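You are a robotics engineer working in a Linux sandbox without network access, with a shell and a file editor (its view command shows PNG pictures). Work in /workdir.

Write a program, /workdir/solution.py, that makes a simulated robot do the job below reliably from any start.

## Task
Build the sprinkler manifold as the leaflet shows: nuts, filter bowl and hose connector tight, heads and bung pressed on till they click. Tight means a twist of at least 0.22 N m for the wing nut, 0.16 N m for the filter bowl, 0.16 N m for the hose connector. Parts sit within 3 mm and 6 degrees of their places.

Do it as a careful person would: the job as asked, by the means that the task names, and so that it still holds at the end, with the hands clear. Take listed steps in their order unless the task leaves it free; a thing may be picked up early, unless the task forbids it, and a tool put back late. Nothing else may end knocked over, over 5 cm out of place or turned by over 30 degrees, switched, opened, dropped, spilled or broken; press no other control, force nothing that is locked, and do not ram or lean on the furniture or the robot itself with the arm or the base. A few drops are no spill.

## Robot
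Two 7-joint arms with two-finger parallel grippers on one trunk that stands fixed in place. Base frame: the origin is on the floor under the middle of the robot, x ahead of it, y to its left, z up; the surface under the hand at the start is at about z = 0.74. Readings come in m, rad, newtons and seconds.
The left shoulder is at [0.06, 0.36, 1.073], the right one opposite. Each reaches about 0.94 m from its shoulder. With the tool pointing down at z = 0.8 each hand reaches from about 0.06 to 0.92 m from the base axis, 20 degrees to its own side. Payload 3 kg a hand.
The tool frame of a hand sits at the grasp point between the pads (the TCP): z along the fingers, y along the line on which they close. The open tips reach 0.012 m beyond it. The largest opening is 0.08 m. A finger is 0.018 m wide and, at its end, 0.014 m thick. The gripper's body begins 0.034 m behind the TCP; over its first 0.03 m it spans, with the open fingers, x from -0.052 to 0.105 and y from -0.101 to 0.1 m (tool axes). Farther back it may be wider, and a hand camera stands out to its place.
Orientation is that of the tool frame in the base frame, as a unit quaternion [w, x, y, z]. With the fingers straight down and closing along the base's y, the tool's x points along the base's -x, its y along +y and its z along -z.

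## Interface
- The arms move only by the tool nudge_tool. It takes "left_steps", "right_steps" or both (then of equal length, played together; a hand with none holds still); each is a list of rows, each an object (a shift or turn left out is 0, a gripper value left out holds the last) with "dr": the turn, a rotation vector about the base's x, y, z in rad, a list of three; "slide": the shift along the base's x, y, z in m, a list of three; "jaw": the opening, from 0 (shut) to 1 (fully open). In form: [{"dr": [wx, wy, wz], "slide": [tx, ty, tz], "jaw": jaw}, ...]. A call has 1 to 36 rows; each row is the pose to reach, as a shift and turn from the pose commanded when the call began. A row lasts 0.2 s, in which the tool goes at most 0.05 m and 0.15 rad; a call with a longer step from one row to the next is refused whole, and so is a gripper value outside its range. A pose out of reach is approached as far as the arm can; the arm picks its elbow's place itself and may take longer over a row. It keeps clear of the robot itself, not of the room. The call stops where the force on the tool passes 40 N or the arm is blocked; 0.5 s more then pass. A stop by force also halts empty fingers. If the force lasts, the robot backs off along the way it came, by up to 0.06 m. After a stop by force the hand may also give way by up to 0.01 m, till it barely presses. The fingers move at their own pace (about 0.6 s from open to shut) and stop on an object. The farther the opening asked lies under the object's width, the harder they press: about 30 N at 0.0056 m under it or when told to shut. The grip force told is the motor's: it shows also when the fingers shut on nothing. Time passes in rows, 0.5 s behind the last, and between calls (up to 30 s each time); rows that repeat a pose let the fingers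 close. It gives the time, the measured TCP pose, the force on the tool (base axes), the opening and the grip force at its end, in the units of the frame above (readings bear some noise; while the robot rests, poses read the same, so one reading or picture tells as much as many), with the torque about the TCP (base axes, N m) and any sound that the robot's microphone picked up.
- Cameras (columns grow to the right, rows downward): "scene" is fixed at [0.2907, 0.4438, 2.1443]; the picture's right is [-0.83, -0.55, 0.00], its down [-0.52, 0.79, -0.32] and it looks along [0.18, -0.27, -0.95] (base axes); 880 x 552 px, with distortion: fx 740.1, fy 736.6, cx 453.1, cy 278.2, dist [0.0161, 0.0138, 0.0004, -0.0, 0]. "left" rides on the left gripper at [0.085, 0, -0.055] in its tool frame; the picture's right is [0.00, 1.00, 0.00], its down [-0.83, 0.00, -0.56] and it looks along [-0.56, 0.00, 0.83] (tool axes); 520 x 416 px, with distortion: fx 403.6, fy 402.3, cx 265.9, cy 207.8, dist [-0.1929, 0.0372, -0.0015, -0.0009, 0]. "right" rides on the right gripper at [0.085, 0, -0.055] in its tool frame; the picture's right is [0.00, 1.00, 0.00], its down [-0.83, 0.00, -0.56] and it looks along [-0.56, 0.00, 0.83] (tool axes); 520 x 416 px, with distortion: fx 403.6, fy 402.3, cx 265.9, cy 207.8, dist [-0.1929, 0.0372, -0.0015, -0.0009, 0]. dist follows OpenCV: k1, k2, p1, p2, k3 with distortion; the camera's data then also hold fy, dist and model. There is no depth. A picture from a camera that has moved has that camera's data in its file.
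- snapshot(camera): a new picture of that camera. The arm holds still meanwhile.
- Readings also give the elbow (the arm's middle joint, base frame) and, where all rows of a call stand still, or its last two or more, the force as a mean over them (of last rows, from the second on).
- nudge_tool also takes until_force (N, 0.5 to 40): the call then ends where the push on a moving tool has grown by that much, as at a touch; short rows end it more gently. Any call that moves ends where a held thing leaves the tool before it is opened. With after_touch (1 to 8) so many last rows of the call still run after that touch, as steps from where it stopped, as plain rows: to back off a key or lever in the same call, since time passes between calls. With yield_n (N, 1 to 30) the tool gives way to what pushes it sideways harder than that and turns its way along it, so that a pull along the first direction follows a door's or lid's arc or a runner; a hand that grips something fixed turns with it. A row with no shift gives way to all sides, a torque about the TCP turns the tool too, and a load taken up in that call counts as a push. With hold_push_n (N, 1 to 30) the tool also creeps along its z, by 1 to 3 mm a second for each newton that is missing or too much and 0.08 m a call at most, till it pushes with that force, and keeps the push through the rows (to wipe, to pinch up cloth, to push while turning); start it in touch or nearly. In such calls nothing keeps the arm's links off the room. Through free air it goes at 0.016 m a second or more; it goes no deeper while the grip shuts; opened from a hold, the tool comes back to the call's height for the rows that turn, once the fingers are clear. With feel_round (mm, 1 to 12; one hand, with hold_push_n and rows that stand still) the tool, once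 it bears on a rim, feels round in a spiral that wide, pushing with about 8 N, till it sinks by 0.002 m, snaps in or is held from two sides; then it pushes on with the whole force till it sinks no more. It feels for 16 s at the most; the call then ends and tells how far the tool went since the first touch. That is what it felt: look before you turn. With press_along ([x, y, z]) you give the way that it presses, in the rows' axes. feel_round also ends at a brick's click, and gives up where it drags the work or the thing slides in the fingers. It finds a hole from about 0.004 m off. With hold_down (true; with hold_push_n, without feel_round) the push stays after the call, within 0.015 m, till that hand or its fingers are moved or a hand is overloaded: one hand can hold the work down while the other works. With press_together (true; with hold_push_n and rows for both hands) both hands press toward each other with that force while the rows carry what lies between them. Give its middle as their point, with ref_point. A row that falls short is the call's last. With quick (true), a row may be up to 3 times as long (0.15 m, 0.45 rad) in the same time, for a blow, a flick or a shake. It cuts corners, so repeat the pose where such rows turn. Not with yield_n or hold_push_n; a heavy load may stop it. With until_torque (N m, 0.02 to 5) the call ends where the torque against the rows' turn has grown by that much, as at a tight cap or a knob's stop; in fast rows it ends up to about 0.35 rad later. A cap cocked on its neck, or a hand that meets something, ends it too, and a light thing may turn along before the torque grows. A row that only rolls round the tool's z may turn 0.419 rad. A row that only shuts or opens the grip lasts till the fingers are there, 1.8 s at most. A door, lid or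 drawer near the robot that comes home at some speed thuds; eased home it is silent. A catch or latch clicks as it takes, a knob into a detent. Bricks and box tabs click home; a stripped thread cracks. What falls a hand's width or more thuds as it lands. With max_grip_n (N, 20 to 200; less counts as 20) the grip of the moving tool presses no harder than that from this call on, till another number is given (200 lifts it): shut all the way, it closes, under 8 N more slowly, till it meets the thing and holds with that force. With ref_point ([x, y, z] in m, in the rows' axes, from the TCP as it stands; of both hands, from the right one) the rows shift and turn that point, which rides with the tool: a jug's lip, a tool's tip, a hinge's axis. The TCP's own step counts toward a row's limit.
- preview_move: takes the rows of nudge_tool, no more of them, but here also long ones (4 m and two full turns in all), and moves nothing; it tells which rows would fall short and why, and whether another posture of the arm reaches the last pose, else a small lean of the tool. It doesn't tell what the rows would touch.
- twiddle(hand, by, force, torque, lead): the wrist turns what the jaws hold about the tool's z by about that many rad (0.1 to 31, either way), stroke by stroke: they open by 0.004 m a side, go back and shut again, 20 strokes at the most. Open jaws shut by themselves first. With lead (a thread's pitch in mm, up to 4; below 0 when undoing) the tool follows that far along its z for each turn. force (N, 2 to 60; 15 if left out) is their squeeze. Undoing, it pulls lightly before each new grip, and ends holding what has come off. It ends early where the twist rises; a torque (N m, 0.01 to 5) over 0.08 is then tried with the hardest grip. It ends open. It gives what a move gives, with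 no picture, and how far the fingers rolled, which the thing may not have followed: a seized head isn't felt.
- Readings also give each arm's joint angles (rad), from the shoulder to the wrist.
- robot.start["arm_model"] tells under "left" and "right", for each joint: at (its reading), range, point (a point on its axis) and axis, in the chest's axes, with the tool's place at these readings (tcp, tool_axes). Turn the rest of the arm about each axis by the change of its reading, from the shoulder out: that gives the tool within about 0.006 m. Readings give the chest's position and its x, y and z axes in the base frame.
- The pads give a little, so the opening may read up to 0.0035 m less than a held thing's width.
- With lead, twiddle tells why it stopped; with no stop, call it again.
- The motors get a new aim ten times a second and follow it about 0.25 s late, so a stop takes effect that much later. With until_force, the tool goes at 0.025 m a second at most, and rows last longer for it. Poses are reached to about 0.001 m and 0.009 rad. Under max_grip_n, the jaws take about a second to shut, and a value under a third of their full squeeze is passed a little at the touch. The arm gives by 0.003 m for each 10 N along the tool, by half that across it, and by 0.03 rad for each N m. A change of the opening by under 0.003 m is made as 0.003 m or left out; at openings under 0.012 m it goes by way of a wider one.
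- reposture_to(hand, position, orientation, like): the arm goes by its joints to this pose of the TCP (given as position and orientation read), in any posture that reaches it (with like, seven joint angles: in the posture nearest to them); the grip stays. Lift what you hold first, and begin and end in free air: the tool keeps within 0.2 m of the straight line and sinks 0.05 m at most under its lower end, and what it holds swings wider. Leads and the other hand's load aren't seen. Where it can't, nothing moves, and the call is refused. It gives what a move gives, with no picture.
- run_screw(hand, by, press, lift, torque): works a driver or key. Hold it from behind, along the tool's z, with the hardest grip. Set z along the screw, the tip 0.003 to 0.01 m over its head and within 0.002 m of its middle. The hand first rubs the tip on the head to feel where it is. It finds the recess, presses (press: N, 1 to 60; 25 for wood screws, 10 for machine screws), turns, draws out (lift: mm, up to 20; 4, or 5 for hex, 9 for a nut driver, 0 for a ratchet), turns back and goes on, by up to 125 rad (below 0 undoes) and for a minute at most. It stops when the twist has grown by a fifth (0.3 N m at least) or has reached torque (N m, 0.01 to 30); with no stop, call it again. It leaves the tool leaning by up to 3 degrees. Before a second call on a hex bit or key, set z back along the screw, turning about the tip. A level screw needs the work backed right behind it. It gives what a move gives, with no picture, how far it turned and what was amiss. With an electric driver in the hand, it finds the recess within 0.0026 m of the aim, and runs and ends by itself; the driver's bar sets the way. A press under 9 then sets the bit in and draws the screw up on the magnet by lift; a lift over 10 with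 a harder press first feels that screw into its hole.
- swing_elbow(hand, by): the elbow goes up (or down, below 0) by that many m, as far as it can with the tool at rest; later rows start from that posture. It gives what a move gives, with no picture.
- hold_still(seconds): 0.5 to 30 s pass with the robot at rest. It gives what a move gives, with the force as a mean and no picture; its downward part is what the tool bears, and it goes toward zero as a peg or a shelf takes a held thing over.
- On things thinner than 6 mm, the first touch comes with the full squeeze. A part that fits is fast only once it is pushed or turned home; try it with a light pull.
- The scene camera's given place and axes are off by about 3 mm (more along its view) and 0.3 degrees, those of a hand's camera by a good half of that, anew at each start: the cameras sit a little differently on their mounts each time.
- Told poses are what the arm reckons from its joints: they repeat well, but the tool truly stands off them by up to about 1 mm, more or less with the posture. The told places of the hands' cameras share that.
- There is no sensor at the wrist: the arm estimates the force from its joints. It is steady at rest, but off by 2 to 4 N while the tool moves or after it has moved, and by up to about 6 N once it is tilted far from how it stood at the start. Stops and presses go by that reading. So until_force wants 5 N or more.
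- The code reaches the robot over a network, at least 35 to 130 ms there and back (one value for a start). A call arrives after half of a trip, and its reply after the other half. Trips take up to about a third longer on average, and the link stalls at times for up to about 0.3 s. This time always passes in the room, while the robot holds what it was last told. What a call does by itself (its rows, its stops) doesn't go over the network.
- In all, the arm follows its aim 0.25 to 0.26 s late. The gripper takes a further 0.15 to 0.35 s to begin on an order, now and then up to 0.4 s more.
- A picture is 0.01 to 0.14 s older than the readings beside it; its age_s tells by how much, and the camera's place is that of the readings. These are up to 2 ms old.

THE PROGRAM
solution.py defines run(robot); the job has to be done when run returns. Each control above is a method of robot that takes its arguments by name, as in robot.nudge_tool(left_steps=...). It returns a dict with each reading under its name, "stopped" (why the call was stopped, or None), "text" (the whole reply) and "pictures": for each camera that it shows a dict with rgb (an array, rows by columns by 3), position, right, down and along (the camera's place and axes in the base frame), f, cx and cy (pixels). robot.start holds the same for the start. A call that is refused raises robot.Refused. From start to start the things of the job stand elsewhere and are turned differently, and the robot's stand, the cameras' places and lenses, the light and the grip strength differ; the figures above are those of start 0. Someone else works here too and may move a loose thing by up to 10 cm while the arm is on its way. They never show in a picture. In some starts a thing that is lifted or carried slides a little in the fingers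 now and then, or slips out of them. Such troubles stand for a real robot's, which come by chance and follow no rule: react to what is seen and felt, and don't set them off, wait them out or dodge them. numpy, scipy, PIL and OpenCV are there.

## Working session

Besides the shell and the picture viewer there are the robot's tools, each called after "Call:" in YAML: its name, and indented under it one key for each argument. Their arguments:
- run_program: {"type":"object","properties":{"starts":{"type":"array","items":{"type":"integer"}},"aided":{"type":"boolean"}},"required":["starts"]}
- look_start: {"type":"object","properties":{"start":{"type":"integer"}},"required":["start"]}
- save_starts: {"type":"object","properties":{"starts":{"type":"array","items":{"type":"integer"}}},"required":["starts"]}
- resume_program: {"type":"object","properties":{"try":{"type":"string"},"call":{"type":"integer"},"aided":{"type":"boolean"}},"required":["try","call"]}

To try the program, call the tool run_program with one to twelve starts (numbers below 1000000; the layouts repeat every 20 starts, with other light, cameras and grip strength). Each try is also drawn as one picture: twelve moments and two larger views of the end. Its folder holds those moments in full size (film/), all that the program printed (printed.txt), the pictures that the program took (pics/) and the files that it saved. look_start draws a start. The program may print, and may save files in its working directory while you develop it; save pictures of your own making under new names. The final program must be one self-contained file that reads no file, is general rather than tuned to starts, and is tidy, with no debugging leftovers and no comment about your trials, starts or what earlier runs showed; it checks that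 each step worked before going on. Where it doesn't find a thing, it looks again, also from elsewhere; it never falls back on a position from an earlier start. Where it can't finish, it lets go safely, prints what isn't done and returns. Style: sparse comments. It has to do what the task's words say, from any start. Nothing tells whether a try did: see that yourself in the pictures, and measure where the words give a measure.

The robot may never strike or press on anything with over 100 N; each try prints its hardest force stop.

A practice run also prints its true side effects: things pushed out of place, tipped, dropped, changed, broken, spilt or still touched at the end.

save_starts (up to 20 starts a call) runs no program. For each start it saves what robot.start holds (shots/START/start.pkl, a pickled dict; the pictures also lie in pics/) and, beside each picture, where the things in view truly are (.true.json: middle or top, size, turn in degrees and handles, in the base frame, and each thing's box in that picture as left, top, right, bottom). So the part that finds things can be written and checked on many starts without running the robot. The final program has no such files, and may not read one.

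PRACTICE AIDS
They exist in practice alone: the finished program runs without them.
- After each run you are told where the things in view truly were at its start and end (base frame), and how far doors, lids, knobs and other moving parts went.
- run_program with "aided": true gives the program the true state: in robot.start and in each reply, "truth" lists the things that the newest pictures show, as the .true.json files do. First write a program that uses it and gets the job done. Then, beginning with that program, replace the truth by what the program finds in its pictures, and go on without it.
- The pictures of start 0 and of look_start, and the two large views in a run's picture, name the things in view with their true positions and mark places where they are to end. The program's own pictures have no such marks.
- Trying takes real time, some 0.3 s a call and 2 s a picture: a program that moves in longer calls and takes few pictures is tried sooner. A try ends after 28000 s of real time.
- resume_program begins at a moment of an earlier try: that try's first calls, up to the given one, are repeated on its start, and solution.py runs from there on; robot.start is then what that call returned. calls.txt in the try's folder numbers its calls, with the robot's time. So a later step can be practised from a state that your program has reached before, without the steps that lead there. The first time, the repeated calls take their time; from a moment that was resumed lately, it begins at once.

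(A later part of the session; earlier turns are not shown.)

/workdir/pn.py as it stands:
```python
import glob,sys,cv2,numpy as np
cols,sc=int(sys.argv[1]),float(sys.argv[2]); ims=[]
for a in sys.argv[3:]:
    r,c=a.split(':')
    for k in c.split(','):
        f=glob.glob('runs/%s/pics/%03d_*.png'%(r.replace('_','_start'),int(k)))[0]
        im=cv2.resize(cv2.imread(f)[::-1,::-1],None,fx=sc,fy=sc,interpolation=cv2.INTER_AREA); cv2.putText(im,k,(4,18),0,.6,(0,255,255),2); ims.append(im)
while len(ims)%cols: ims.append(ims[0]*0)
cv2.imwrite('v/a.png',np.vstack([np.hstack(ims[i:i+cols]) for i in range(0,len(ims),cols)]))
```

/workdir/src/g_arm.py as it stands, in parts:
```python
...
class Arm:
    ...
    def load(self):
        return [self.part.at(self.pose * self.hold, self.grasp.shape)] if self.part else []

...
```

```bash
cd /workdir && ls runs/051_start170/pics | grep png | tr '\n' ' '; echo; ls runs/051_start171/pics | grep png | tr '\n' ' '; python3 pn.py 3 1 051_163:340,344,346,352,355,419; cp v/a.png v/a163.png
```

```text
000_left.png 000_right.png 000_scene.png 002_left.png 004_right.png 008_right.png 011_right.png 013_right.png 017_right.png 020_right.png 024_left.png 027_left.png 029_left.png 033_left.png 036_left.png 039_left.png 041_left.png 046_right.png 050_right.png 053_right.png 060_right.png 064_left.png 067_left.png 069_left.png 074_left.png 082_left.png 085_left.png 089_right.png 093_right.png 095_right.png 105_right.png 202_right.png 206_left.png 208_left.png 210_left.png 214_left.png 222_left.png 224_left.png 228_right.png 233_right.png 241_right.png 243_right.png 245_right.png 249_right.png 251_right.png 260_left.png 351_left.png 354_left.png 356_left.png 358_left.png 363_left.png 365_left.png 371_left.png 374_left.png 376_left.png 379_left.png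 381_left.png 384_left.png 386_left.png 389_left.png 391_left.png 395_left.png 397_left.png 400_left.png 402_left.png 405_left.png 407_left.png 410_left.png 412_left.png 415_left.png 417_left.png 420_left.png 422_left.png 425_left.png 427_left.png 430_left.png 432_left.png 436_left.png 438_left.png 
000_left.png 000_right.png 000_scene.png 002_left.png 004_right.png 008_right.png 011_right.png 013_right.png 017_right.png 020_right.png 024_left.png 027_left.png 029_left.png 033_left.png 036_left.png 039_left.png 041_left.png 044_left.png 048_left.png 051_left.png 058_left.png 062_left.png 064_left.png 067_left.png 072_left.png 083_left.png 085_left.png 088_left.png 092_left.png 095_left.png 104_left.png 200_left.png 204_left.png 206_left.png 208_left.png 214_left.png 219_left.png 221_left.png 224_right.png 227_right.png 229_right.png 231_right.png 233_right.png 239_right.png 246_right.png 249_right.png 251_right.png 255_right.png 257_right.png 266_left.png 357_left.png 360_left.png 362_left.png 364_left.png 368_left.png 374_left.png 376_left.png 380_right.png 382_right.png 385_left.png 387_left.png 389_left.png 393_left.png 395_left.png 402_left.png 405_left.png 407_left.png 411_left.png 413_left.png 416_right.png 418_right.png 422_left.png 424_left.png 426_left.png 430_left.png 436_left.png 438_left.png 441_right.png 443_right.png 447_left.png 449_left.png 451_left.png 455_left.png 464_left.png 467_left.png 469_left.png 473_left.png 480_left.png 482_left.png 485_right.png 489_right.png 496_right.png 498_right.png 501_left.png 503_left.png 505_left.png 507_left.png 509_left.png 513_left.png 521_left.png 523_left.png 525_left.png 529_left.png 531_left.png 537_left.png 540_left.png 588_left.png 591_left.png 593_left.png 596_right.png 600_right.png 602_right.png 611_right.png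 614_left.png 616_left.png 618_left.png 622_left.png 630_left.png 632_left.png 634_left.png 638_left.png 641_left.png 647_left.png 651_left.png 711_left.png 714_right.png 716_right.png 718_right.png 722_right.png 724_right.png 734_right.png 745_right.png 748_right.png 750_right.png 752_right.png 756_right.png 758_right.png 769_right.png 772_right.png 774_right.png 776_right.png 780_right.png 782_right.png 790_right.png 793_right.png 795_right.png 797_right.png 801_right.png 803_right.png 811_right.png 815_right.png 817_right.png 819_right.png 823_right.png 825_right.png 832_right.png 835_right.png 837_right.png 839_right.png 843_right.png 
```

View /workdir/v/a163.png

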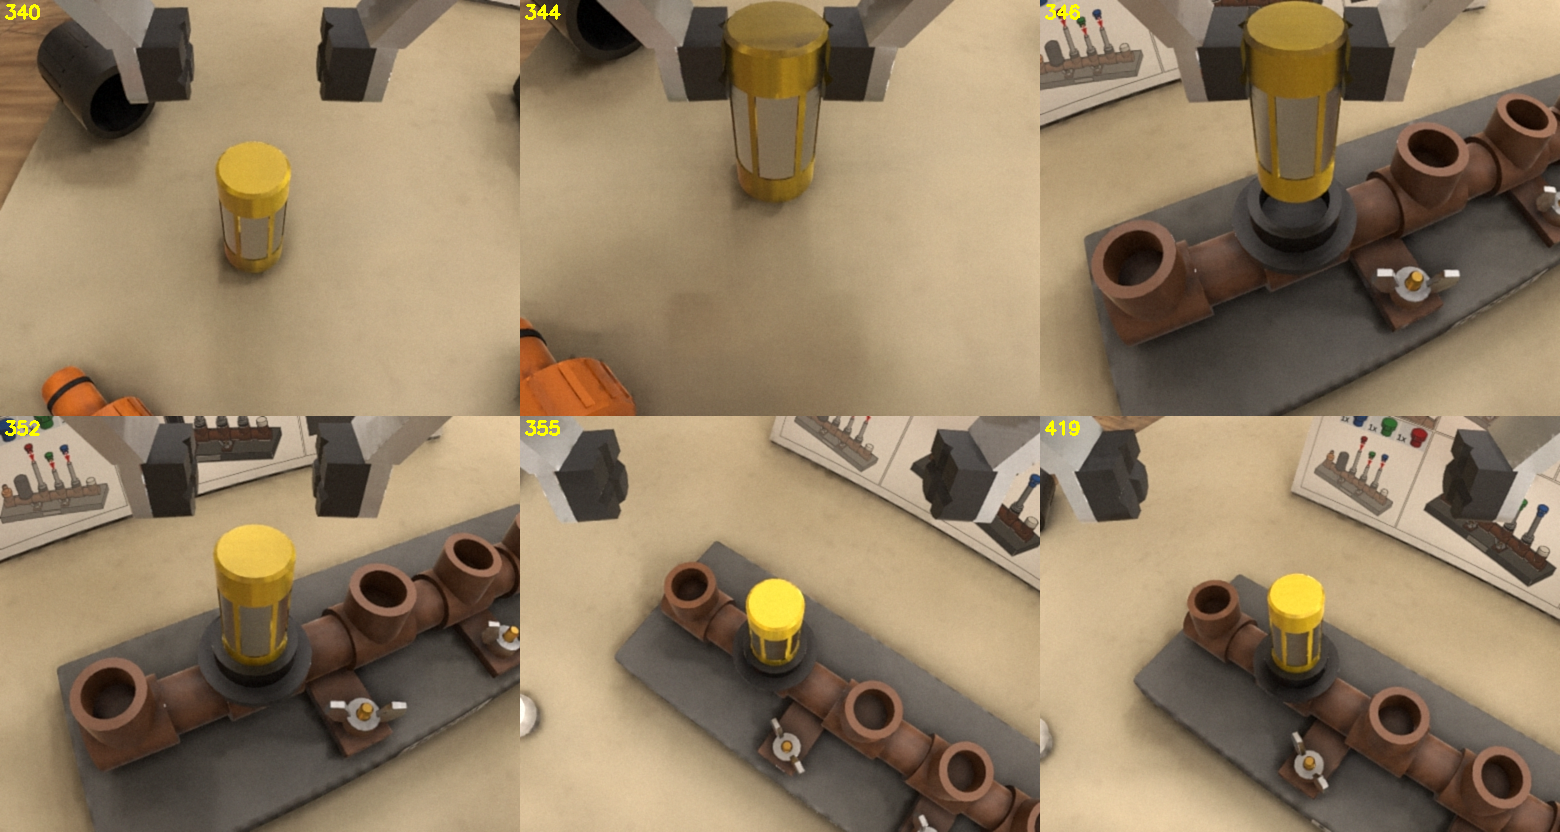

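```bash
cd /workdir && python3 pn.py 3 1 051_170:358,363,365,371,374,438; cp v/a.png v/a170.png; cat cr.py; cat src/z_dev.py; cat py; cat rp.py; cat l1.sh
```

```text
"""cr.py cols half 'thing' RUN_START:calls ... : enlarged raw crops round a thing (a word without ':' sets the thing)"""
from rp import *
ims=[];lab=[];h=int(sys.argv[2])
for a in sys.argv[3:]:
    if ':' not in a: name=a; continue
    r,c=a.split(':'); R=records(r.replace('_','_start'))
    for k in c.split(','):
        B,A,arm,shot=world(R[int(k)])
        t=next(t for t in arm.load+B.things() if t.name==name); x,y=shot.project(t.centre).astype(int)+200
        im=cv2.copyMakeBorder(shot.rgb[:,:,::-1],200,200,200,200,cv2.BORDER_CONSTANT)[y-h:y+h,x-h:x+h][::-1,::-1]
        S=int(os.environ.get('S',300))
        ims.append(cv2.resize((255*(im/255.)**float(os.environ.get('G',0.55))).astype(np.uint8),(S,S),interpolation=cv2.INTER_CUBIC)); lab.append(r[4:]+':'+k)
mont(ims,'v/a.png',int(sys.argv[1]),1,lab)


import os, pickle, json, sys, time  #DEVFILE
CFG = json.load(open('/workdir/cfg.json'))
LOG = open('log.txt', 'w')


class Counted:
    def __init__(self, robot):
        self.robot, self.n = robot, 0
        self.start, self.Refused = robot.start, robot.Refused

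    def __getattr__(self, name):
        def call(**k):
            self.n += 1
            return getattr(self.robot, name)(**k)
        return call


def plain(v):
    return ('Pose', v.p, v.R) if isinstance(v, Pose) else v


def unplain(v):
    return Pose(*v[1:]) if isinstance(v, tuple) and len(v) == 3 and isinstance(v[0], str) and v[0] == 'Pose' else v


def state_of(job):
    b = job.bench
    pack = lambda o, skip: {k: plain(v) for k, v in o.__dict__.items() if k not in skip}
    return dict(n=job.robot.n, frame=plain(b.frame), tints=dict(b.tints), things=[pack(t, ('shape',)) for t in (b.slab, b.block, *b.parts)],
                arms=[dict(pack(a, ('robot', 'part', 'reply', 'grasp')), held=a.part and a.part.name, g=a.part and (a.grasp.stance, a.grasp.point, a.grasp.width, a.grasp.score), t=a.reply['t']) for a in job.arms])


def restore(bench, arms, S):
    bench.frame, bench.tints = unplain(S['frame']), S['tints']
    for t, d in zip((bench.slab, bench.block, *bench.parts), S['things']):
        t.__dict__.update({k: unplain(v) for k, v in d.items() if k in ('pose', 'mounted', 'done', 'home', 'score')})
    for a, d in zip(arms, S['arms']):
        a.__dict__.update({k: unplain(v) for k, v in d.items()})
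        a.part = next((p for p in bench.parts if p.name == d['held']), None); a.reply = {'t': d['t']}
        if a.part:
            g = d.get('g') or (a.at, np.array([0, 0, a.part.grip[0]]), a.part.grip[1], 0.7)
            a.grasp = Grasp(a, g[0], a.hold, g[1], g[2], 0, False, a.part.shape.squeezed(a.hold.R[1], a.opening / .029) if a.part.shape is GROMMET else a.part.shape, g[3])


def checkpoint(job, part):
    note('==', part.name, 'call', job.robot.n, 't', max(a.reply['t'] for a in job.arms), 'cpu', round(time.process_time()))
    pickle.dump(state_of(job), open('cp_%d.pkl' % job.robot.n, 'wb'))
    if part.name == CFG.get('stop'): raise Trouble('dev stop')


def keep(job, arm, picture):
    LOG.write('[%d]' % job.robot.n)
    job.pics = getattr(job, 'pics', 0) + 1
    pickle.dump((job.pics, arm.side, {k: v for k, v in picture.items() if k != 'rgb'}, state_of(job)), open('shots.pkl', 'ab'))


Job.checkpoint, Job.keep = checkpoint, keep
_Job = Job
_init = Job.__init__


def init(self, robot):
    robot = Counted(robot)
    if 'arm_model' in robot.start and not CFG.get('resume'):
        return _init(self, robot)
    S = pickle.load(open(CFG['resume'], 'rb'))
    self.robot, self.bench, self.arms = robot, Bench(), [object.__new__(Arm) for _ in range(2)]
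    restore(self.bench, self.arms, S); robot.n = S['n']
    for a in self.arms: a.robot = robot
    self.stale = self.troubled = False


Job.__init__ = init


def dev_hook(job):
    if CFG.get('exp'):
        exec(compile(open('/workdir/' + CFG['exp']).read(), 'exp', 'exec'), globals())
        if not experiment(job):
            for p in job.bench.parts: p.done = True
    return job
#!/bin/bash
cd /workdir; PYTHONPATH=/workdir:$PYTHONPATH OMP_NUM_THREADS=1 OPENBLAS_NUM_THREADS=1 exec python3 "$@"
"""./py rp.py RUN calls [thing] [crop] : overlay + classes for pictures of a run"""
from vis import *
import sys, os
_src=open('src/z_dev.py').read()
exec(_src[_src.index('def plain'):_src.index('def checkpoint')])
def rundir(r): return sorted(glob.glob('runs/%s*'%r))[0] if '_' not in r else 'runs/'+r
def records(r):
    d=rundir(r); out={}
    with open(d+'/shots.pkl','rb') as f:
        while True:
            try: n,side,pic,S=pickle.load(f)
            except EOFError: break
            out[S['n']]=(d,side,pic,S)
    F=[f for f in sorted(glob.glob(d+'/pics/*.png'),key=lambda f:int(f.split('/')[-1].split('_')[0])) if '/000_' not in f]
    for k,f in zip(list(out)[::-1],F[::-1]): out[k][3]['file']=f
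    return out
def picfile(rec):
    d,side,pic,S=rec
    return S['file']
def world(rec):
    d,side,pic,S=rec
    B=Bench(); A=[object.__new__(Arm) for _ in range(2)]; restore(B,A,S); arm=A[side=='right']
    p=dict(pic); p['rgb']=cv2.imread(picfile(rec))[:,:,::-1]
    shot=B.see(side,Shot(p,arm.mount,fingers(arm.pose,arm.opening)))
    return B,A,arm,shot
if __name__=='__main__':
    R=records(sys.argv[1])
    if len(sys.argv)<3: print({k:v[1][0] for k,v in R.items()}); sys.exit()
    ims=[];lab=[]
    mode=sys.argv[5] if len(sys.argv)>5 else 'oc'
    for k in [int(a) for a in sys.argv[2].split(',')]:
        B,A,arm,shot=world(R[k])
        things=[t for t in B.things(*arm.load) if t.name!='leaflet']+arm.load
        crop=int(sys.argv[4]) if len(sys.argv)>4 and sys.argv[4]!='0' else None
        if len(sys.argv)>3 and sys.argv[3]: things.sort(key=lambda t:t.name!=sys.argv[3])
        sc=max(1,round(200/crop)) if crop else 1
        def cut(im):
            im=cv2.resize(im[::-1,::-1],None,fx=sc,fy=sc,interpolation=cv2.INTER_NEAREST)
            if crop:
                c=(shot.project(things[0].centre)*sc).astype(int); h=crop*sc
                im=cv2.copyMakeBorder(im,2*h,2*h,2*h,2*h,cv2.BORDER_CONSTANT); c=c.clip(-h,np.array(shot.size)*sc+h)+2*h; im=im[c[1]-h:c[1]+h,c[0]-h:c[0]+h]
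            return im[::-1,::-1].copy()
        if 'r' in mode: ims.append(cut(shot.rgb[::-1,::-1,::-1])); lab.append(str(k))
        if 'o' in mode: ims.append(overlay(shot,things,scale=sc,crop=crop,gamma=0.7)); lab.append(str(k))
        if 'c' in mode: ims.append(cut(classes(shot))); lab.append(str(k))
    mont(ims,'v/a.png',min(len(ims),4 if ims[0].shape[1]<450 else 3) if len(ims)!=4 or ims[0].shape[1]<450 else 2,1,lab)
#!/bin/bash
X=${X:-'strangers|hover|fork .*False|^ ?\[-?[\d.]+ '} W=${W:-125} python3 lg.py "$@" | sed -E 's/^ push/;/; s/^ pressed/;P/; s/np.float64//g' | tr '\n' ' ' | sed 's/==/\n/g; s/  */ /g' | cut -c1-${C:-1500}; echo
```

View /workdir/v/a170.png

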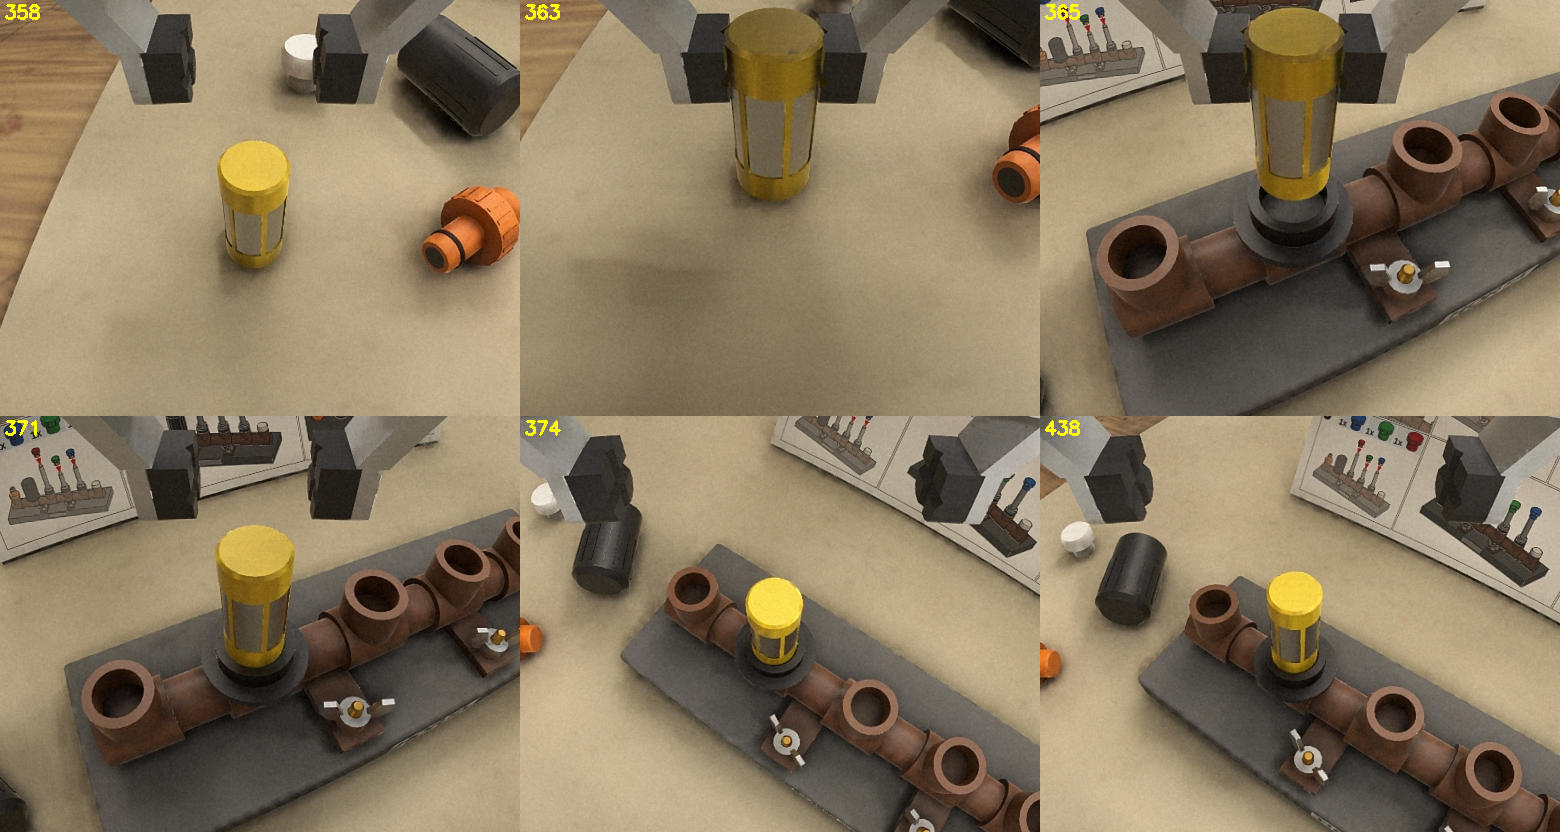

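```bash
cd /workdir && for f in runs/04[0-9]_*/log.txt runs/03[5-9]_*/log.txt; do awk -v f=$f '/move filter screen/{on=1} /inspect filter bowl/{on=0} on && /push|seen|offset/{s=s" |"$0} END{gsub(/\[[0-9]+\]/,"",s); gsub(/ +/," ",s); print substr(f,6,12), substr(s,1,200)}' $f; done 2>/dev/null | head -90
```

```text
040_start100 
040_start101 
040_start102 
041_start103  | push 7 10.2/10 [ 0.57 -0.47] | seen 0.74 0.66 [-0.12 -0.16 -0.26] -5.14 t 720.6
041_start104  | push 7 10.1/10 [0.65 0.09] | seen 0.7 0.81 [0.09 0.31 0.24] 0.6 t 705.6
041_start105  | push 7 10.3/10 [ 0.37 -0.23] | seen 0.65 0.7 [0.27 0.61 0.58] -3.45 t 744.1
041_start106  | push 7 9.9/10 [ 0.66 -0.01] | seen 0.71 0.84 [0.12 0.45 0.24] -3.42 t 673.5
041_start107  | push 7 10.1/10 [ 0.42 -0.08] | seen 0.73 0.84 [-0.05 -0.19 0.12] -0.16 t 730.0
041_start108  | push 7 9.9/10 [0.17 0.13] | seen 0.64 0.82 [ 0.19 -0.39 -0.93] -3.7 t 1105.9
041_start109  | push 7 9.5/10 [0.73 0.22] | seen 0.72 0.63 [0.27 0.49 0.16] 1.94 t 716.8
041_start110  | push 7 10.2/10 [ 0.57 -0.32] | seen 0.74 0.73 [ 0.08 0.18 -0.14] -5.71 t 785.3
041_start111  | push 7 10.1/10 [0.92 0.21] | seen 0.74 0.71 [0.06 0.27 0.1 ] -0.15 t 764.6
041_start112  | push 7 10.1/10 [0.95 0.15] | seen 0.73 0.76 [ 0.04 0.28 -0.46] 1.33 t 754.5
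042_start113  | push 7 9.9/10 [ 0.15 -0.25] | seen 0.82 0.6 [-0.04 0.21 0.04] 4.94 0.0
042_start114  | push 7 10.0/10 [0.2 0.13] | seen 0.76 0.62 [-0.12 -0.16 0.38] -1.45 0.0
042_start115  | push 7 10.1/10 [ 0.27 -0.07] | seen 0.75 0.83 [-0.09 -0.32 -0.18] -0.4 0.0
042_start116  | push 7 9.8/10 [ 0.41 -0.14] | seen 0.8 0.72 [ 0.05 0.23 -0.13] 3.68 0.0
042_start117  | push 7 9.8/10 [ 0.9 -0.57] | seen 0.72 0.69 [-0.1 -0.39 0.29] -6.15 0.0
042_start118  | push 7 10.1/10 [0.7 0.15] | seen 0.71 0.83 [-0.12 -0.49 0.71] 1.92 0.0
042_start119  | push 7 10.3/10 [0.32 0.21] | seen 0.74 0.72 [-0.02 -0.09 0.37] 1.48 0.0
042_start120  | push 7 9.9/10 [0.86 0.14] | seen 0.74 0.73 [ 0.23 -0.37 0.26] -6.31 0.0
042_start121  | push 7 10.2/10 [ 0.46 -0.04] | seen 0.71 0.7 [-0.12 -0.05 -0.33] -4.55 0.0
042_start122  | push 7 10.0/10 [0.35 0.37] | seen 0.64 0.76 [-0.06 0.04 -0.04] 5.3 0.0
043_start123  | push 7 10.2/10 [ 0.23 -0.32] | seen 0.78 0.66 [-0.09 -0.14 -0.03] -5.17 0.0
043_start124  | push 7 10.1/10 [ 0.59 -0. ] | seen 0.67 0.8 [ 0.06 0.32 -0.52] 0.6 0.0
043_start125  | push 7 9.8/10 [0.57 0.12] | seen 0.73 0.69 [0.18 0.29 0.3 ] -3.27 0.0
043_start126  | push 7 10.2/10 [0.37 0.12] | seen 0.77 0.84 [-0.04 -0.03 -0.61] -2.69 0.0
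043_start127  | push 7 10.0/10 [ 0.07 -0.05] | seen 0.76 0.77 [-0.01 0.1 -0.8 ] -0.11 0.0
043_start128  | push 7 10.0/10 [0. 0.54] | seen 0.77 0.8 [-0.03 0.04 0.05] -4.08 0.0
043_start129  | push 7 10.3/10 [ 0.85 -0.29] | seen 0.78 0.76 [ 0.01 0.11 -0.24] 2.14 0.0
043_start130  | push 7 9.9/10 [ 0.43 -0.07] | seen 0.72 0.8 [0.02 0.05 0.05] -6.08 0.0
043_start131  | push 7 9.9/10 [0.29 0.05] | seen 0.79 0.74 [-0.11 -0.06 -0.05] 0.15 0.0
043_start132  | push 7 10.2/10 [ 0.87 -0.1 ] | seen 0.73 0.79 [-0.09 -0.09 0.72] 1.52 0.0
044_start113 
044_start115 
044_start117 
044_start118 
044_start119 
044_start124 
044_start125 
044_start129 
044_start132 
045_start133  | push 7 10.0/10 [0.27 0.02] | seen 0.78 0.62 [-0.01 0.03 -0.06] 5.35 0.0
045_start134  | push 7 0.7/16 [ 0.14 -0.45] | offset [-1 0] | push 7 9.5/16 [-0.06 0.02] | seen 0.84 0.39 [ 0.01 -0.13 5.91] -0.04 0.0 | seen 0.65 0.26 [ 0.09 -0.07 -0.3 ] -203.6 0.0 | push 7 10.4/10 [0.19 0.29] |
045_start135  | push 7 10.0/10 [ 1.01 -0.31] | seen 0.73 0.86 [-0. 0.13 -0.61] -0.76 0.0
045_start136  | push 7 10.1/10 [0.2 0.09] | seen 0.73 0.69 [-0.18 -0.17 -0.86] 3.63 0.0
045_start137  | push 7 9.8/10 [0.1 0.03] | seen 0.71 0.74 [ 0.05 0.19 -0.19] -5.36 0.0
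045_start138  | push 7 10.5/10 [0.41 0.33] | seen 0.75 0.79 [ 0.05 0.24 -0.42] 1.82 0.0
045_start139  | push 7 10.4/10 [0.36 0.02] | seen 0.75 0.71 [-0.05 -0.18 0.22] 1.35 0.0
045_start140  | push 7 10.4/10 [0.66 0.01] | seen 0.78 0.85 [ 0.04 -0.11 -0.5 ] -6.64 0.0
045_start141  | push 7 9.8/10 [ 0.52 -0.29] | seen 0.72 0.69 [-0.09 -0.35 0.16] -4.53 0.0
045_start142  | push 7 10.1/10 [-0.09 -0.15] | seen 0.72 0.75 [-0.04 0.01 -0.23] 4.77 0.0
046_start125 
046_start129 
046_start136 
046_start140 
049_start143 
049_start147 
049_start149 
049_start153 
049_start156 
049_start158 
049_start159 
049_start160 
035_start3/l 
036_start3/l 
037_start40/ 
037_start41/ 
037_start42/ 
037_start47/ 
037_start49/ 
037_start51/ 
037_start54/ 
037_start57/ 
038_start60/ 
038_start61/  | push 7 10.0/10 [0.3 0.5] | seen 0.68 0.69 [0.02 0.38 0.51] -4.48 t 130.0
038_start64/  | push 7 10.3/10 [-0.08 0.44] | seen 0.69 0.79 [-0.19 -0.38 0.55] 0.82 t 130.5
038_start65/  | push 7 10.0/10 [ 0.25 -0.08] | seen 0.76 0.68 [-0.05 -0.1 0.45] -3.44 t 151.2
038_start69/ 
038_start70/  | push 7 10.1/10 [ 0.52 -0.29] | seen 0.73 0.76 [-0.03 -0.04 -0.1 ] -5.91 t 612.7
038_start71/ 
038_start72/ 
038_start74/ 
038_start75/ 
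038_start77/  | push 7 10.0/10 [ 0.86 -0.46] | seen 0.77 0.71 [-0.03 -0.16 0.23] -5.49 t 163.0
038_start80/ 
039_start3/l 
```

```bash
cd /workdir && python3 - <<'EOF'
import json,glob,numpy as np
np.set_printoptions(precision=4,suppress=True)
for r,ks in (('163',(344,346,352)),('170',(363,365,371)),('171',(835,837,839,843))):
    for k in ks:
        f=glob.glob(f'runs/051_start{r}/pics/{k}_*.json')[0]; d=json.load(open(f))
        R=np.array([d['right'],d['down'],d['along']]).T
        Rc=np.array([[0,1,0],[-.829,0,-.559],[-.559,0,.829]]).T
        T=R@Rc.T; p=np.array(d['position'])-T@[.085,0,-.055]
        print(r,k,p,T[:,2],np.degrees(np.arctan2(T[1,1],T[0,1]))-90)
EOF
sed -n 783,815p runs/051_start171/calls.txt | tr '\n' ';'; sed -n 316,330p runs/051_start170/calls.txt | tr '\n' ';'; ls runs/051_start171/film
```

```text
163 344 [0.6043 0.3159 0.8014] [ 0.0031  0.0006 -0.9999] 0.12605051156755565
163 346 [0.6547 0.0668 0.8843] [ 0.0037 -0.0017 -0.9999] -29.980112331446826
163 352 [0.6545 0.0673 0.9004] [ 0.0033 -0.0029 -0.9999] -29.967323202719413
170 363 [0.6153 0.3632 0.8016] [ 0.0059  0.0016 -0.9999] -0.07448447140744463
170 365 [0.6908 0.0861 0.8845] [ 0.0025 -0.0027 -0.9998] -30.000727780827376
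170 371 [0.6909 0.087  0.9061] [ 0.0016 -0.0036 -0.9998] -29.982975642322522
171 835 [ 0.764  -0.328   1.0121] [ 0.0034  0.0025 -0.9998] 34.89954488978492
171 837 [ 0.7626 -0.233   1.0124] [-0.0018  0.0025 -0.9998] -34.711821077672646
171 839 [ 0.8309 -0.2803  0.9224] [ 0.1783  0.0012 -0.9838] 0.0974027313410204
171 843 [ 0.8311 -0.2801  0.8585] [ 0.1782  0.0011 -0.9839] 0.09167316899322486
783 1754.1 s nudge_tool;784 1754.2 s snapshot;785 1758.9 s nudge_tool;786 1759.6 s nudge_tool;787 1760.4 s nudge_tool;788 1761.2 s nudge_tool;789 1762.0 s nudge_tool;790 1762.8 s nudge_tool;791 1763.5 s nudge_tool;792 1764.3 s nudge_tool;793 1765.1 s nudge_tool;794 1765.9 s nudge_tool;795 1766.7 s nudge_tool;796 1767.5 s nudge_tool;797 1768.2 s nudge_tool;798 1769.0 s nudge_tool;799 1769.8 s nudge_tool;800 1770.6 s nudge_tool;801 1771.4 s nudge_tool;802 1772.2 s nudge_tool;803 1773.0 s nudge_tool;804 1774.0 s nudge_tool;805 1774.8 s nudge_tool;806 1775.6 s nudge_tool;807 1776.5 s nudge_tool;808 1777.2 s nudge_tool;809 1778.0 s nudge_tool;810 1778.8 s nudge_tool;811 1779.6 s nudge_tool;812 1780.5 s nudge_tool;316 721.0 s nudge_tool;317 723.6 s nudge_tool;318 724.9 s nudge_tool;319 725.0 s snapshot;320 729.4 s nudge_tool;321 729.4 s snapshot;322 730.8 s nudge_tool;323 731.5 s nudge_tool;324 734.3 s nudge_tool;325 735.5 s nudge_tool;326 736.4 s nudge_tool;327 736.5 s snapshot;328 737.5 s nudge_tool;329 741.7 s nudge_tool;330 741.8 s snapshot;00_0s.png
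01_49s.png
02_133s.png
03_206s.png
04_290s.png
05_404s.png
06_619s.png
07_859s.png
08_1062s.png
09_1241s.png
10_1534s.png
11_1781s.png
```

View /workdir/runs/051_start171/film.png

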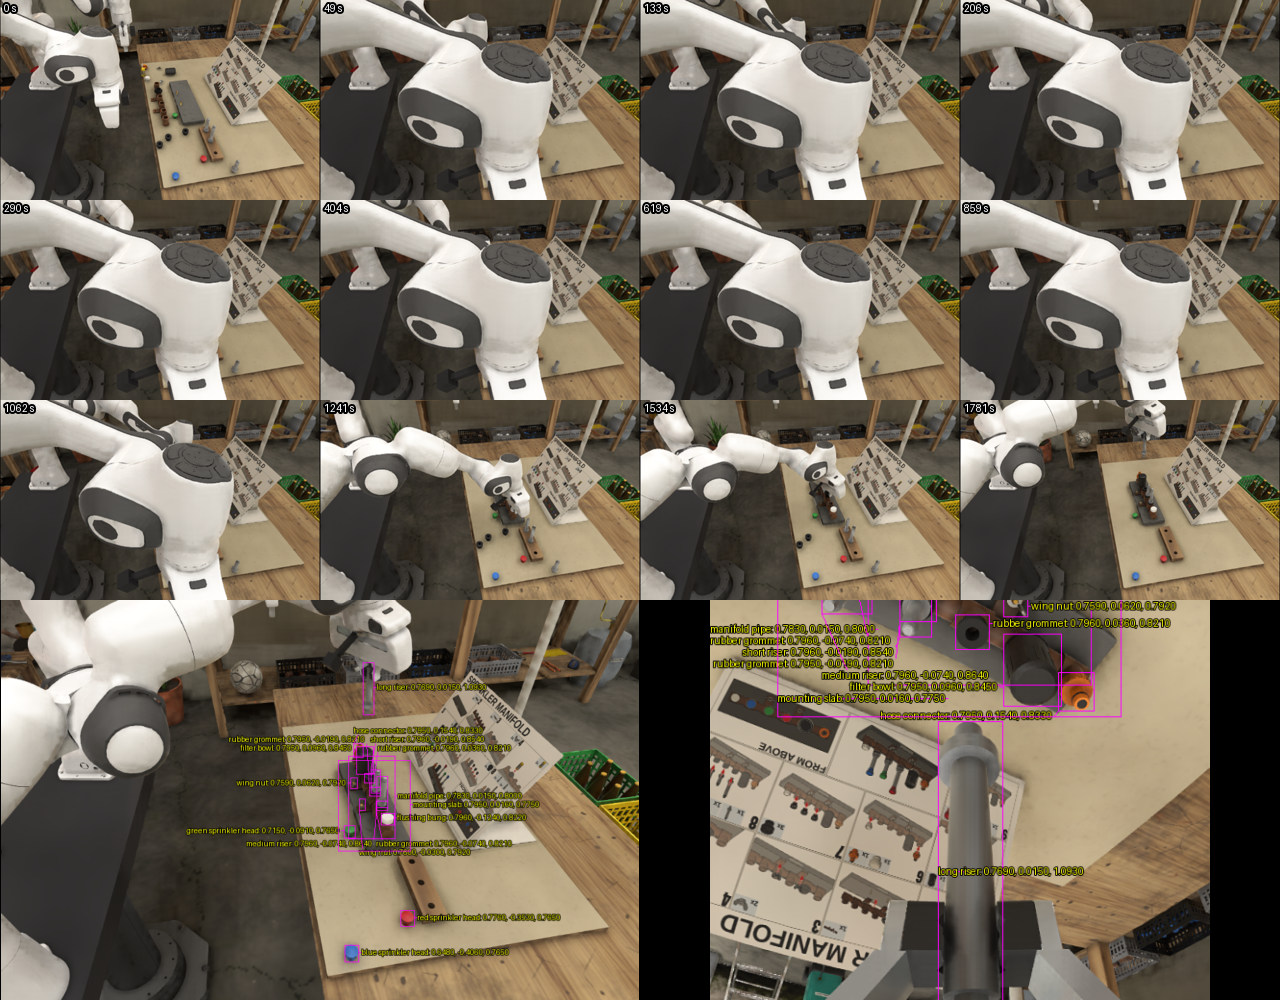

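```bash
cd /workdir && cat > solution.py <<'EOF'
def run(robot):
    print(robot.start["text"][:900])
    raise RuntimeError("probe only")
EOF
```

```text
(no output)
```

Call:
resume_program:
  try: "051_start171"
  call: 785

```text
start 171: the program crashed; ended at 1759 s after 0 calls; force stops 0; side effects: herb line riser0 is still touched; picture: runs/052_start171/film.png
truly, at the start (base frame, m): manifold pipe middle [0.648, 0.014, 0.775], turned -90.0 degrees; rubber grommet middle [0.656, -0.22, 0.763], turned -90.0 degrees; long riser middle [0.831, -0.279, 0.818], turned -90.0 degrees; rubber grommet middle [0.611, -0.253, 0.763], turned -12.0 degrees; short riser middle [0.878, -0.419, 0.792], turned 2.0 degrees; rubber grommet middle [0.74, -0.201, 0.763], turned -22.0 degrees; medium riser middle [0.831, -0.219, 0.808], turned -90.0 degrees; filter screen middle [0.598, 0.313, 0.779], turned 155.0 degrees; wing nut middle [0.698, 0.211, 0.759], turned 64.0 degrees; wing nut middle [0.709, 0.37, 0.759], turned -36.0 degrees; red sprinkler head middle [0.776, -0.353, 0.765], turned 151.0 degrees; green sprinkler head middle [0.715, -0.091, 0.765], turned 90.0 degrees; blue sprinkler head middle [0.648, -0.406, 0.765], turned 162.0 degrees; filter bowl middle [0.772, 0.298, 0.774], turned -93.0 degrees; hose connector middle [0.616, 0.384, 0.768], turned -178.0 degrees; flushing bung middle [0.616, 0.253, 0.765], turned -13.0 degrees
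truly, at the end (base frame, m): manifold pipe middle [0.783, 0.015, 0.8], turned -90.0 degrees; rubber grommet middle [0.796, -0.074, 0.821], turned -67.0 degrees; long riser middle [0.795, 0.028, 0.972], turned -61.0 degrees; rubber grommet middle [0.796, 0.036, 0.821], turned -95.0 degrees; short riser middle [0.796, -0.019, 0.854], turned 33.0 degrees; rubber grommet middle [0.795, -0.019, 0.821], turned -129.0 degrees; medium riser middle [0.796, -0.074, 0.864], turned -120.0 degrees; filter screen middle [0.795, 0.096, 0.84], turned -180.0 degrees; wing nut middle [0.76, -0.03, 0.792], turned -110.0 degrees; wing nut middle [0.759, 0.062, 0.792], turned -112.0 degrees; red sprinkler head middle [0.776, -0.353, 0.765], turned 151.0 degrees; green sprinkler head middle [0.715, -0.091, 0.765], turned 90.0 degrees; blue sprinkler head middle [0.648, -0.406, 0.765], turned 162.0 degrees; filter bowl middle [0.795, 0.096, 0.845], turned -88.0 degrees; hose connector middle [0.795, 0.154, 0.833], turned 60.0 degrees; flushing bung middle [0.796, -0.124, 0.822], turned -43.0 degrees
t: 1758.9
left_position: [0.6001, 0.6003, 1.1004]
left_orientation: [-0.001, 0.001, 1.0, 0.0]
left_force: [-0.1, -0.6, 1.2]
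left_ft_torque: [0.01, 0.07, 0.01]
left_opening: 0.0382
left_gripper_force: 0.1
left_joint angles: [-0.695, 0.115, 0.29, 1.852, -0.037, 1.182, -0.394]
left_elbow: [0.1629, 0.4158, 1.378]
right_position: [0.7944, 0.0277, 1.0124]
right_orientation: [0.084, -0.251, 0.964, 0.022]
right_force: [2.2, -2.2, -1.1]
right_ft_torque: [0.32, 0.06, 0.06]
right_opening: 0.0139
right_gripper_force: 29.5
right_joint angles: [0.485, 1.134, 0.002, 0.469, 0.003, 1.365, -0.024]
right_elbow: [0.3441, -0.2101, 1.132]
right hand out of reach, approached as far as the arm can: row 20 (row 20: the arm is stretched; short by 0.008 m and 0.017 rad)
right joints allow a turn about the tool's z of: [2.094, -3.665]
chest position: [0.0001, 0.0002, 1.0731]
chest axes: [[1.0, 0.0001, -0.0001], [-0
Traceback (most recent call last):
  File "solution.py", line 3, in run
    raise RuntimeError("probe only")
RuntimeError: probe only
```

```bash
cd /workdir && cat > solution.py <<'EOF'
def show(tag, r):
    print(tag, r["left_position"], r["left_force"], r["left_opening"], r["stopped"], r.get("heard"))
def run(robot):
    show("at stop", robot.start)
    show("still", robot.hold_still(seconds=1))
    for f in (7, 13, 20):
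        show(f, robot.nudge_tool(left_steps=[{"slide": [0, 0, -0.001 * k]} for k in range(1, 20)], until_force=f))
    show("open", robot.nudge_tool(left_steps=[{"jaw": 0.37}]))
    show("up", robot.nudge_tool(left_steps=[{"slide": [0, 0, 0.018 * k]} for k in (1, 2)]))
EOF
```

```text
(no output)
```

Call:
resume_program:
  try: "051_start170"
  call: 324

```text
start 170: the program ran to its end; ended at 746 s after 6 calls; force stops 0; side effects: none; picture: runs/053_start170/film.png
truly, at the start (base frame, m): manifold pipe middle [0.536, 0.023, 0.775], turned -96.0 degrees; rubber grommet middle [0.611, -0.268, 0.763], turned 105.0 degrees; long riser middle [0.689, -0.288, 0.818], turned -96.0 degrees; rubber grommet middle [0.623, -0.324, 0.763], turned -95.0 degrees; short riser middle [0.585, -0.196, 0.792], turned 116.0 degrees; rubber grommet middle [0.565, -0.343, 0.763], turned 114.0 degrees; medium riser middle [0.695, -0.228, 0.808], turned -96.0 degrees; filter screen middle [0.614, 0.364, 0.779], turned -102.0 degrees; wing nut middle [0.735, 0.391, 0.759], turned 41.0 degrees; wing nut middle [0.539, 0.392, 0.759], turned -176.0 degrees; red sprinkler head middle [0.484, -0.392, 0.765], turned -106.0 degrees; green sprinkler head middle [0.483, -0.319, 0.765], turned -142.0 degrees; blue sprinkler head middle [0.684, -0.431, 0.765], turned -46.0 degrees; filter bowl middle [0.71, 0.246, 0.773], turned 28.0 degrees; hose connector middle [0.611, 0.272, 0.768], turned 121.0 degrees; flushing bung middle [0.725, 0.334, 0.765], turned -95.0 degrees
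truly, at the end (base frame, m): manifold pipe middle [0.67, 0.008, 0.8], turned -96.0 degrees; long riser middle [0.689, -0.288, 0.818], turned -96.0 degrees; rubber grommet middle [0.623, -0.324, 0.763], turned -95.0 degrees; short riser middle [0.585, -0.196, 0.792], turned 116.0 degrees; rubber grommet middle [0.565, -0.343, 0.763], turned 114.0 degrees; medium riser middle [0.695, -0.228, 0.808], turned -96.0 degrees; filter screen middle [0.691, 0.088, 0.84], turned -132.0 degrees; wing nut middle [0.642, -0.034, 0.792], turned -119.0 degrees; wing nut middle [0.651, 0.058, 0.792], turned -118.0 degrees; blue sprinkler head middle [0.684, -0.431, 0.765], turned -46.0 degrees; filter bowl middle [0.71, 0.246, 0.773], turned 28.0 degrees; hose connector middle [0.611, 0.272, 0.768], turned 121.0 degrees; flushing bung middle [0.725, 0.334, 0.765], turned -95.0 degrees; mounting slab middle [0.683, 0.009, 0.775], turned -96.0 degrees; manifold work board middle [0.773, 0.0, 0.746], turned -96.0 degrees; manifold leaflet middle [0.955, -0.018, 0.885], turned -96.0 degrees
at stop [0.691, 0.0875, 0.8689] [-0.2, -2.8, -1.9] 0.0224 stopped in row 11 (left hand): the force on the tool changed by as much as was asked; the commanded pose now lies on the row's line, as far along as the tool got None
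still [0.691, 0.0875, 0.8697] [0.8, -4.9, -1.8] 0.0224 None None
7 [0.6909, 0.087, 0.8612] [0.6, -2.0, 2.5] 0.0224 stopped in row 13 (left hand): the force on the tool changed by as much as was asked; the commanded pose now lies on the row's line, as far along as the tool got None
13 [0.6909, 0.0871, 0.8612] [0.8, -2.2, 2.2] 0.0224 stopped in row 9 (left hand): the force on the tool changed by as much as was asked; the commanded pose now lies on the row's line, as far along as the tool got None
20 [0.691, 0.0871, 0.8612] [0.8, -2.0, 1.9] 0.0224 stopped in row 12 (left hand): the force on the tool changed by as much as was asked; the commanded pose now lies on the row's line, as far along as the tool got None
open [0.6905, 0.0881, 0.8607] [0.7, -2.4, 1.0] 0.0296 None None
up [0.6903, 0.088, 0.8961] [2.0, -1.4, -0.7] 0.0296 None None
```

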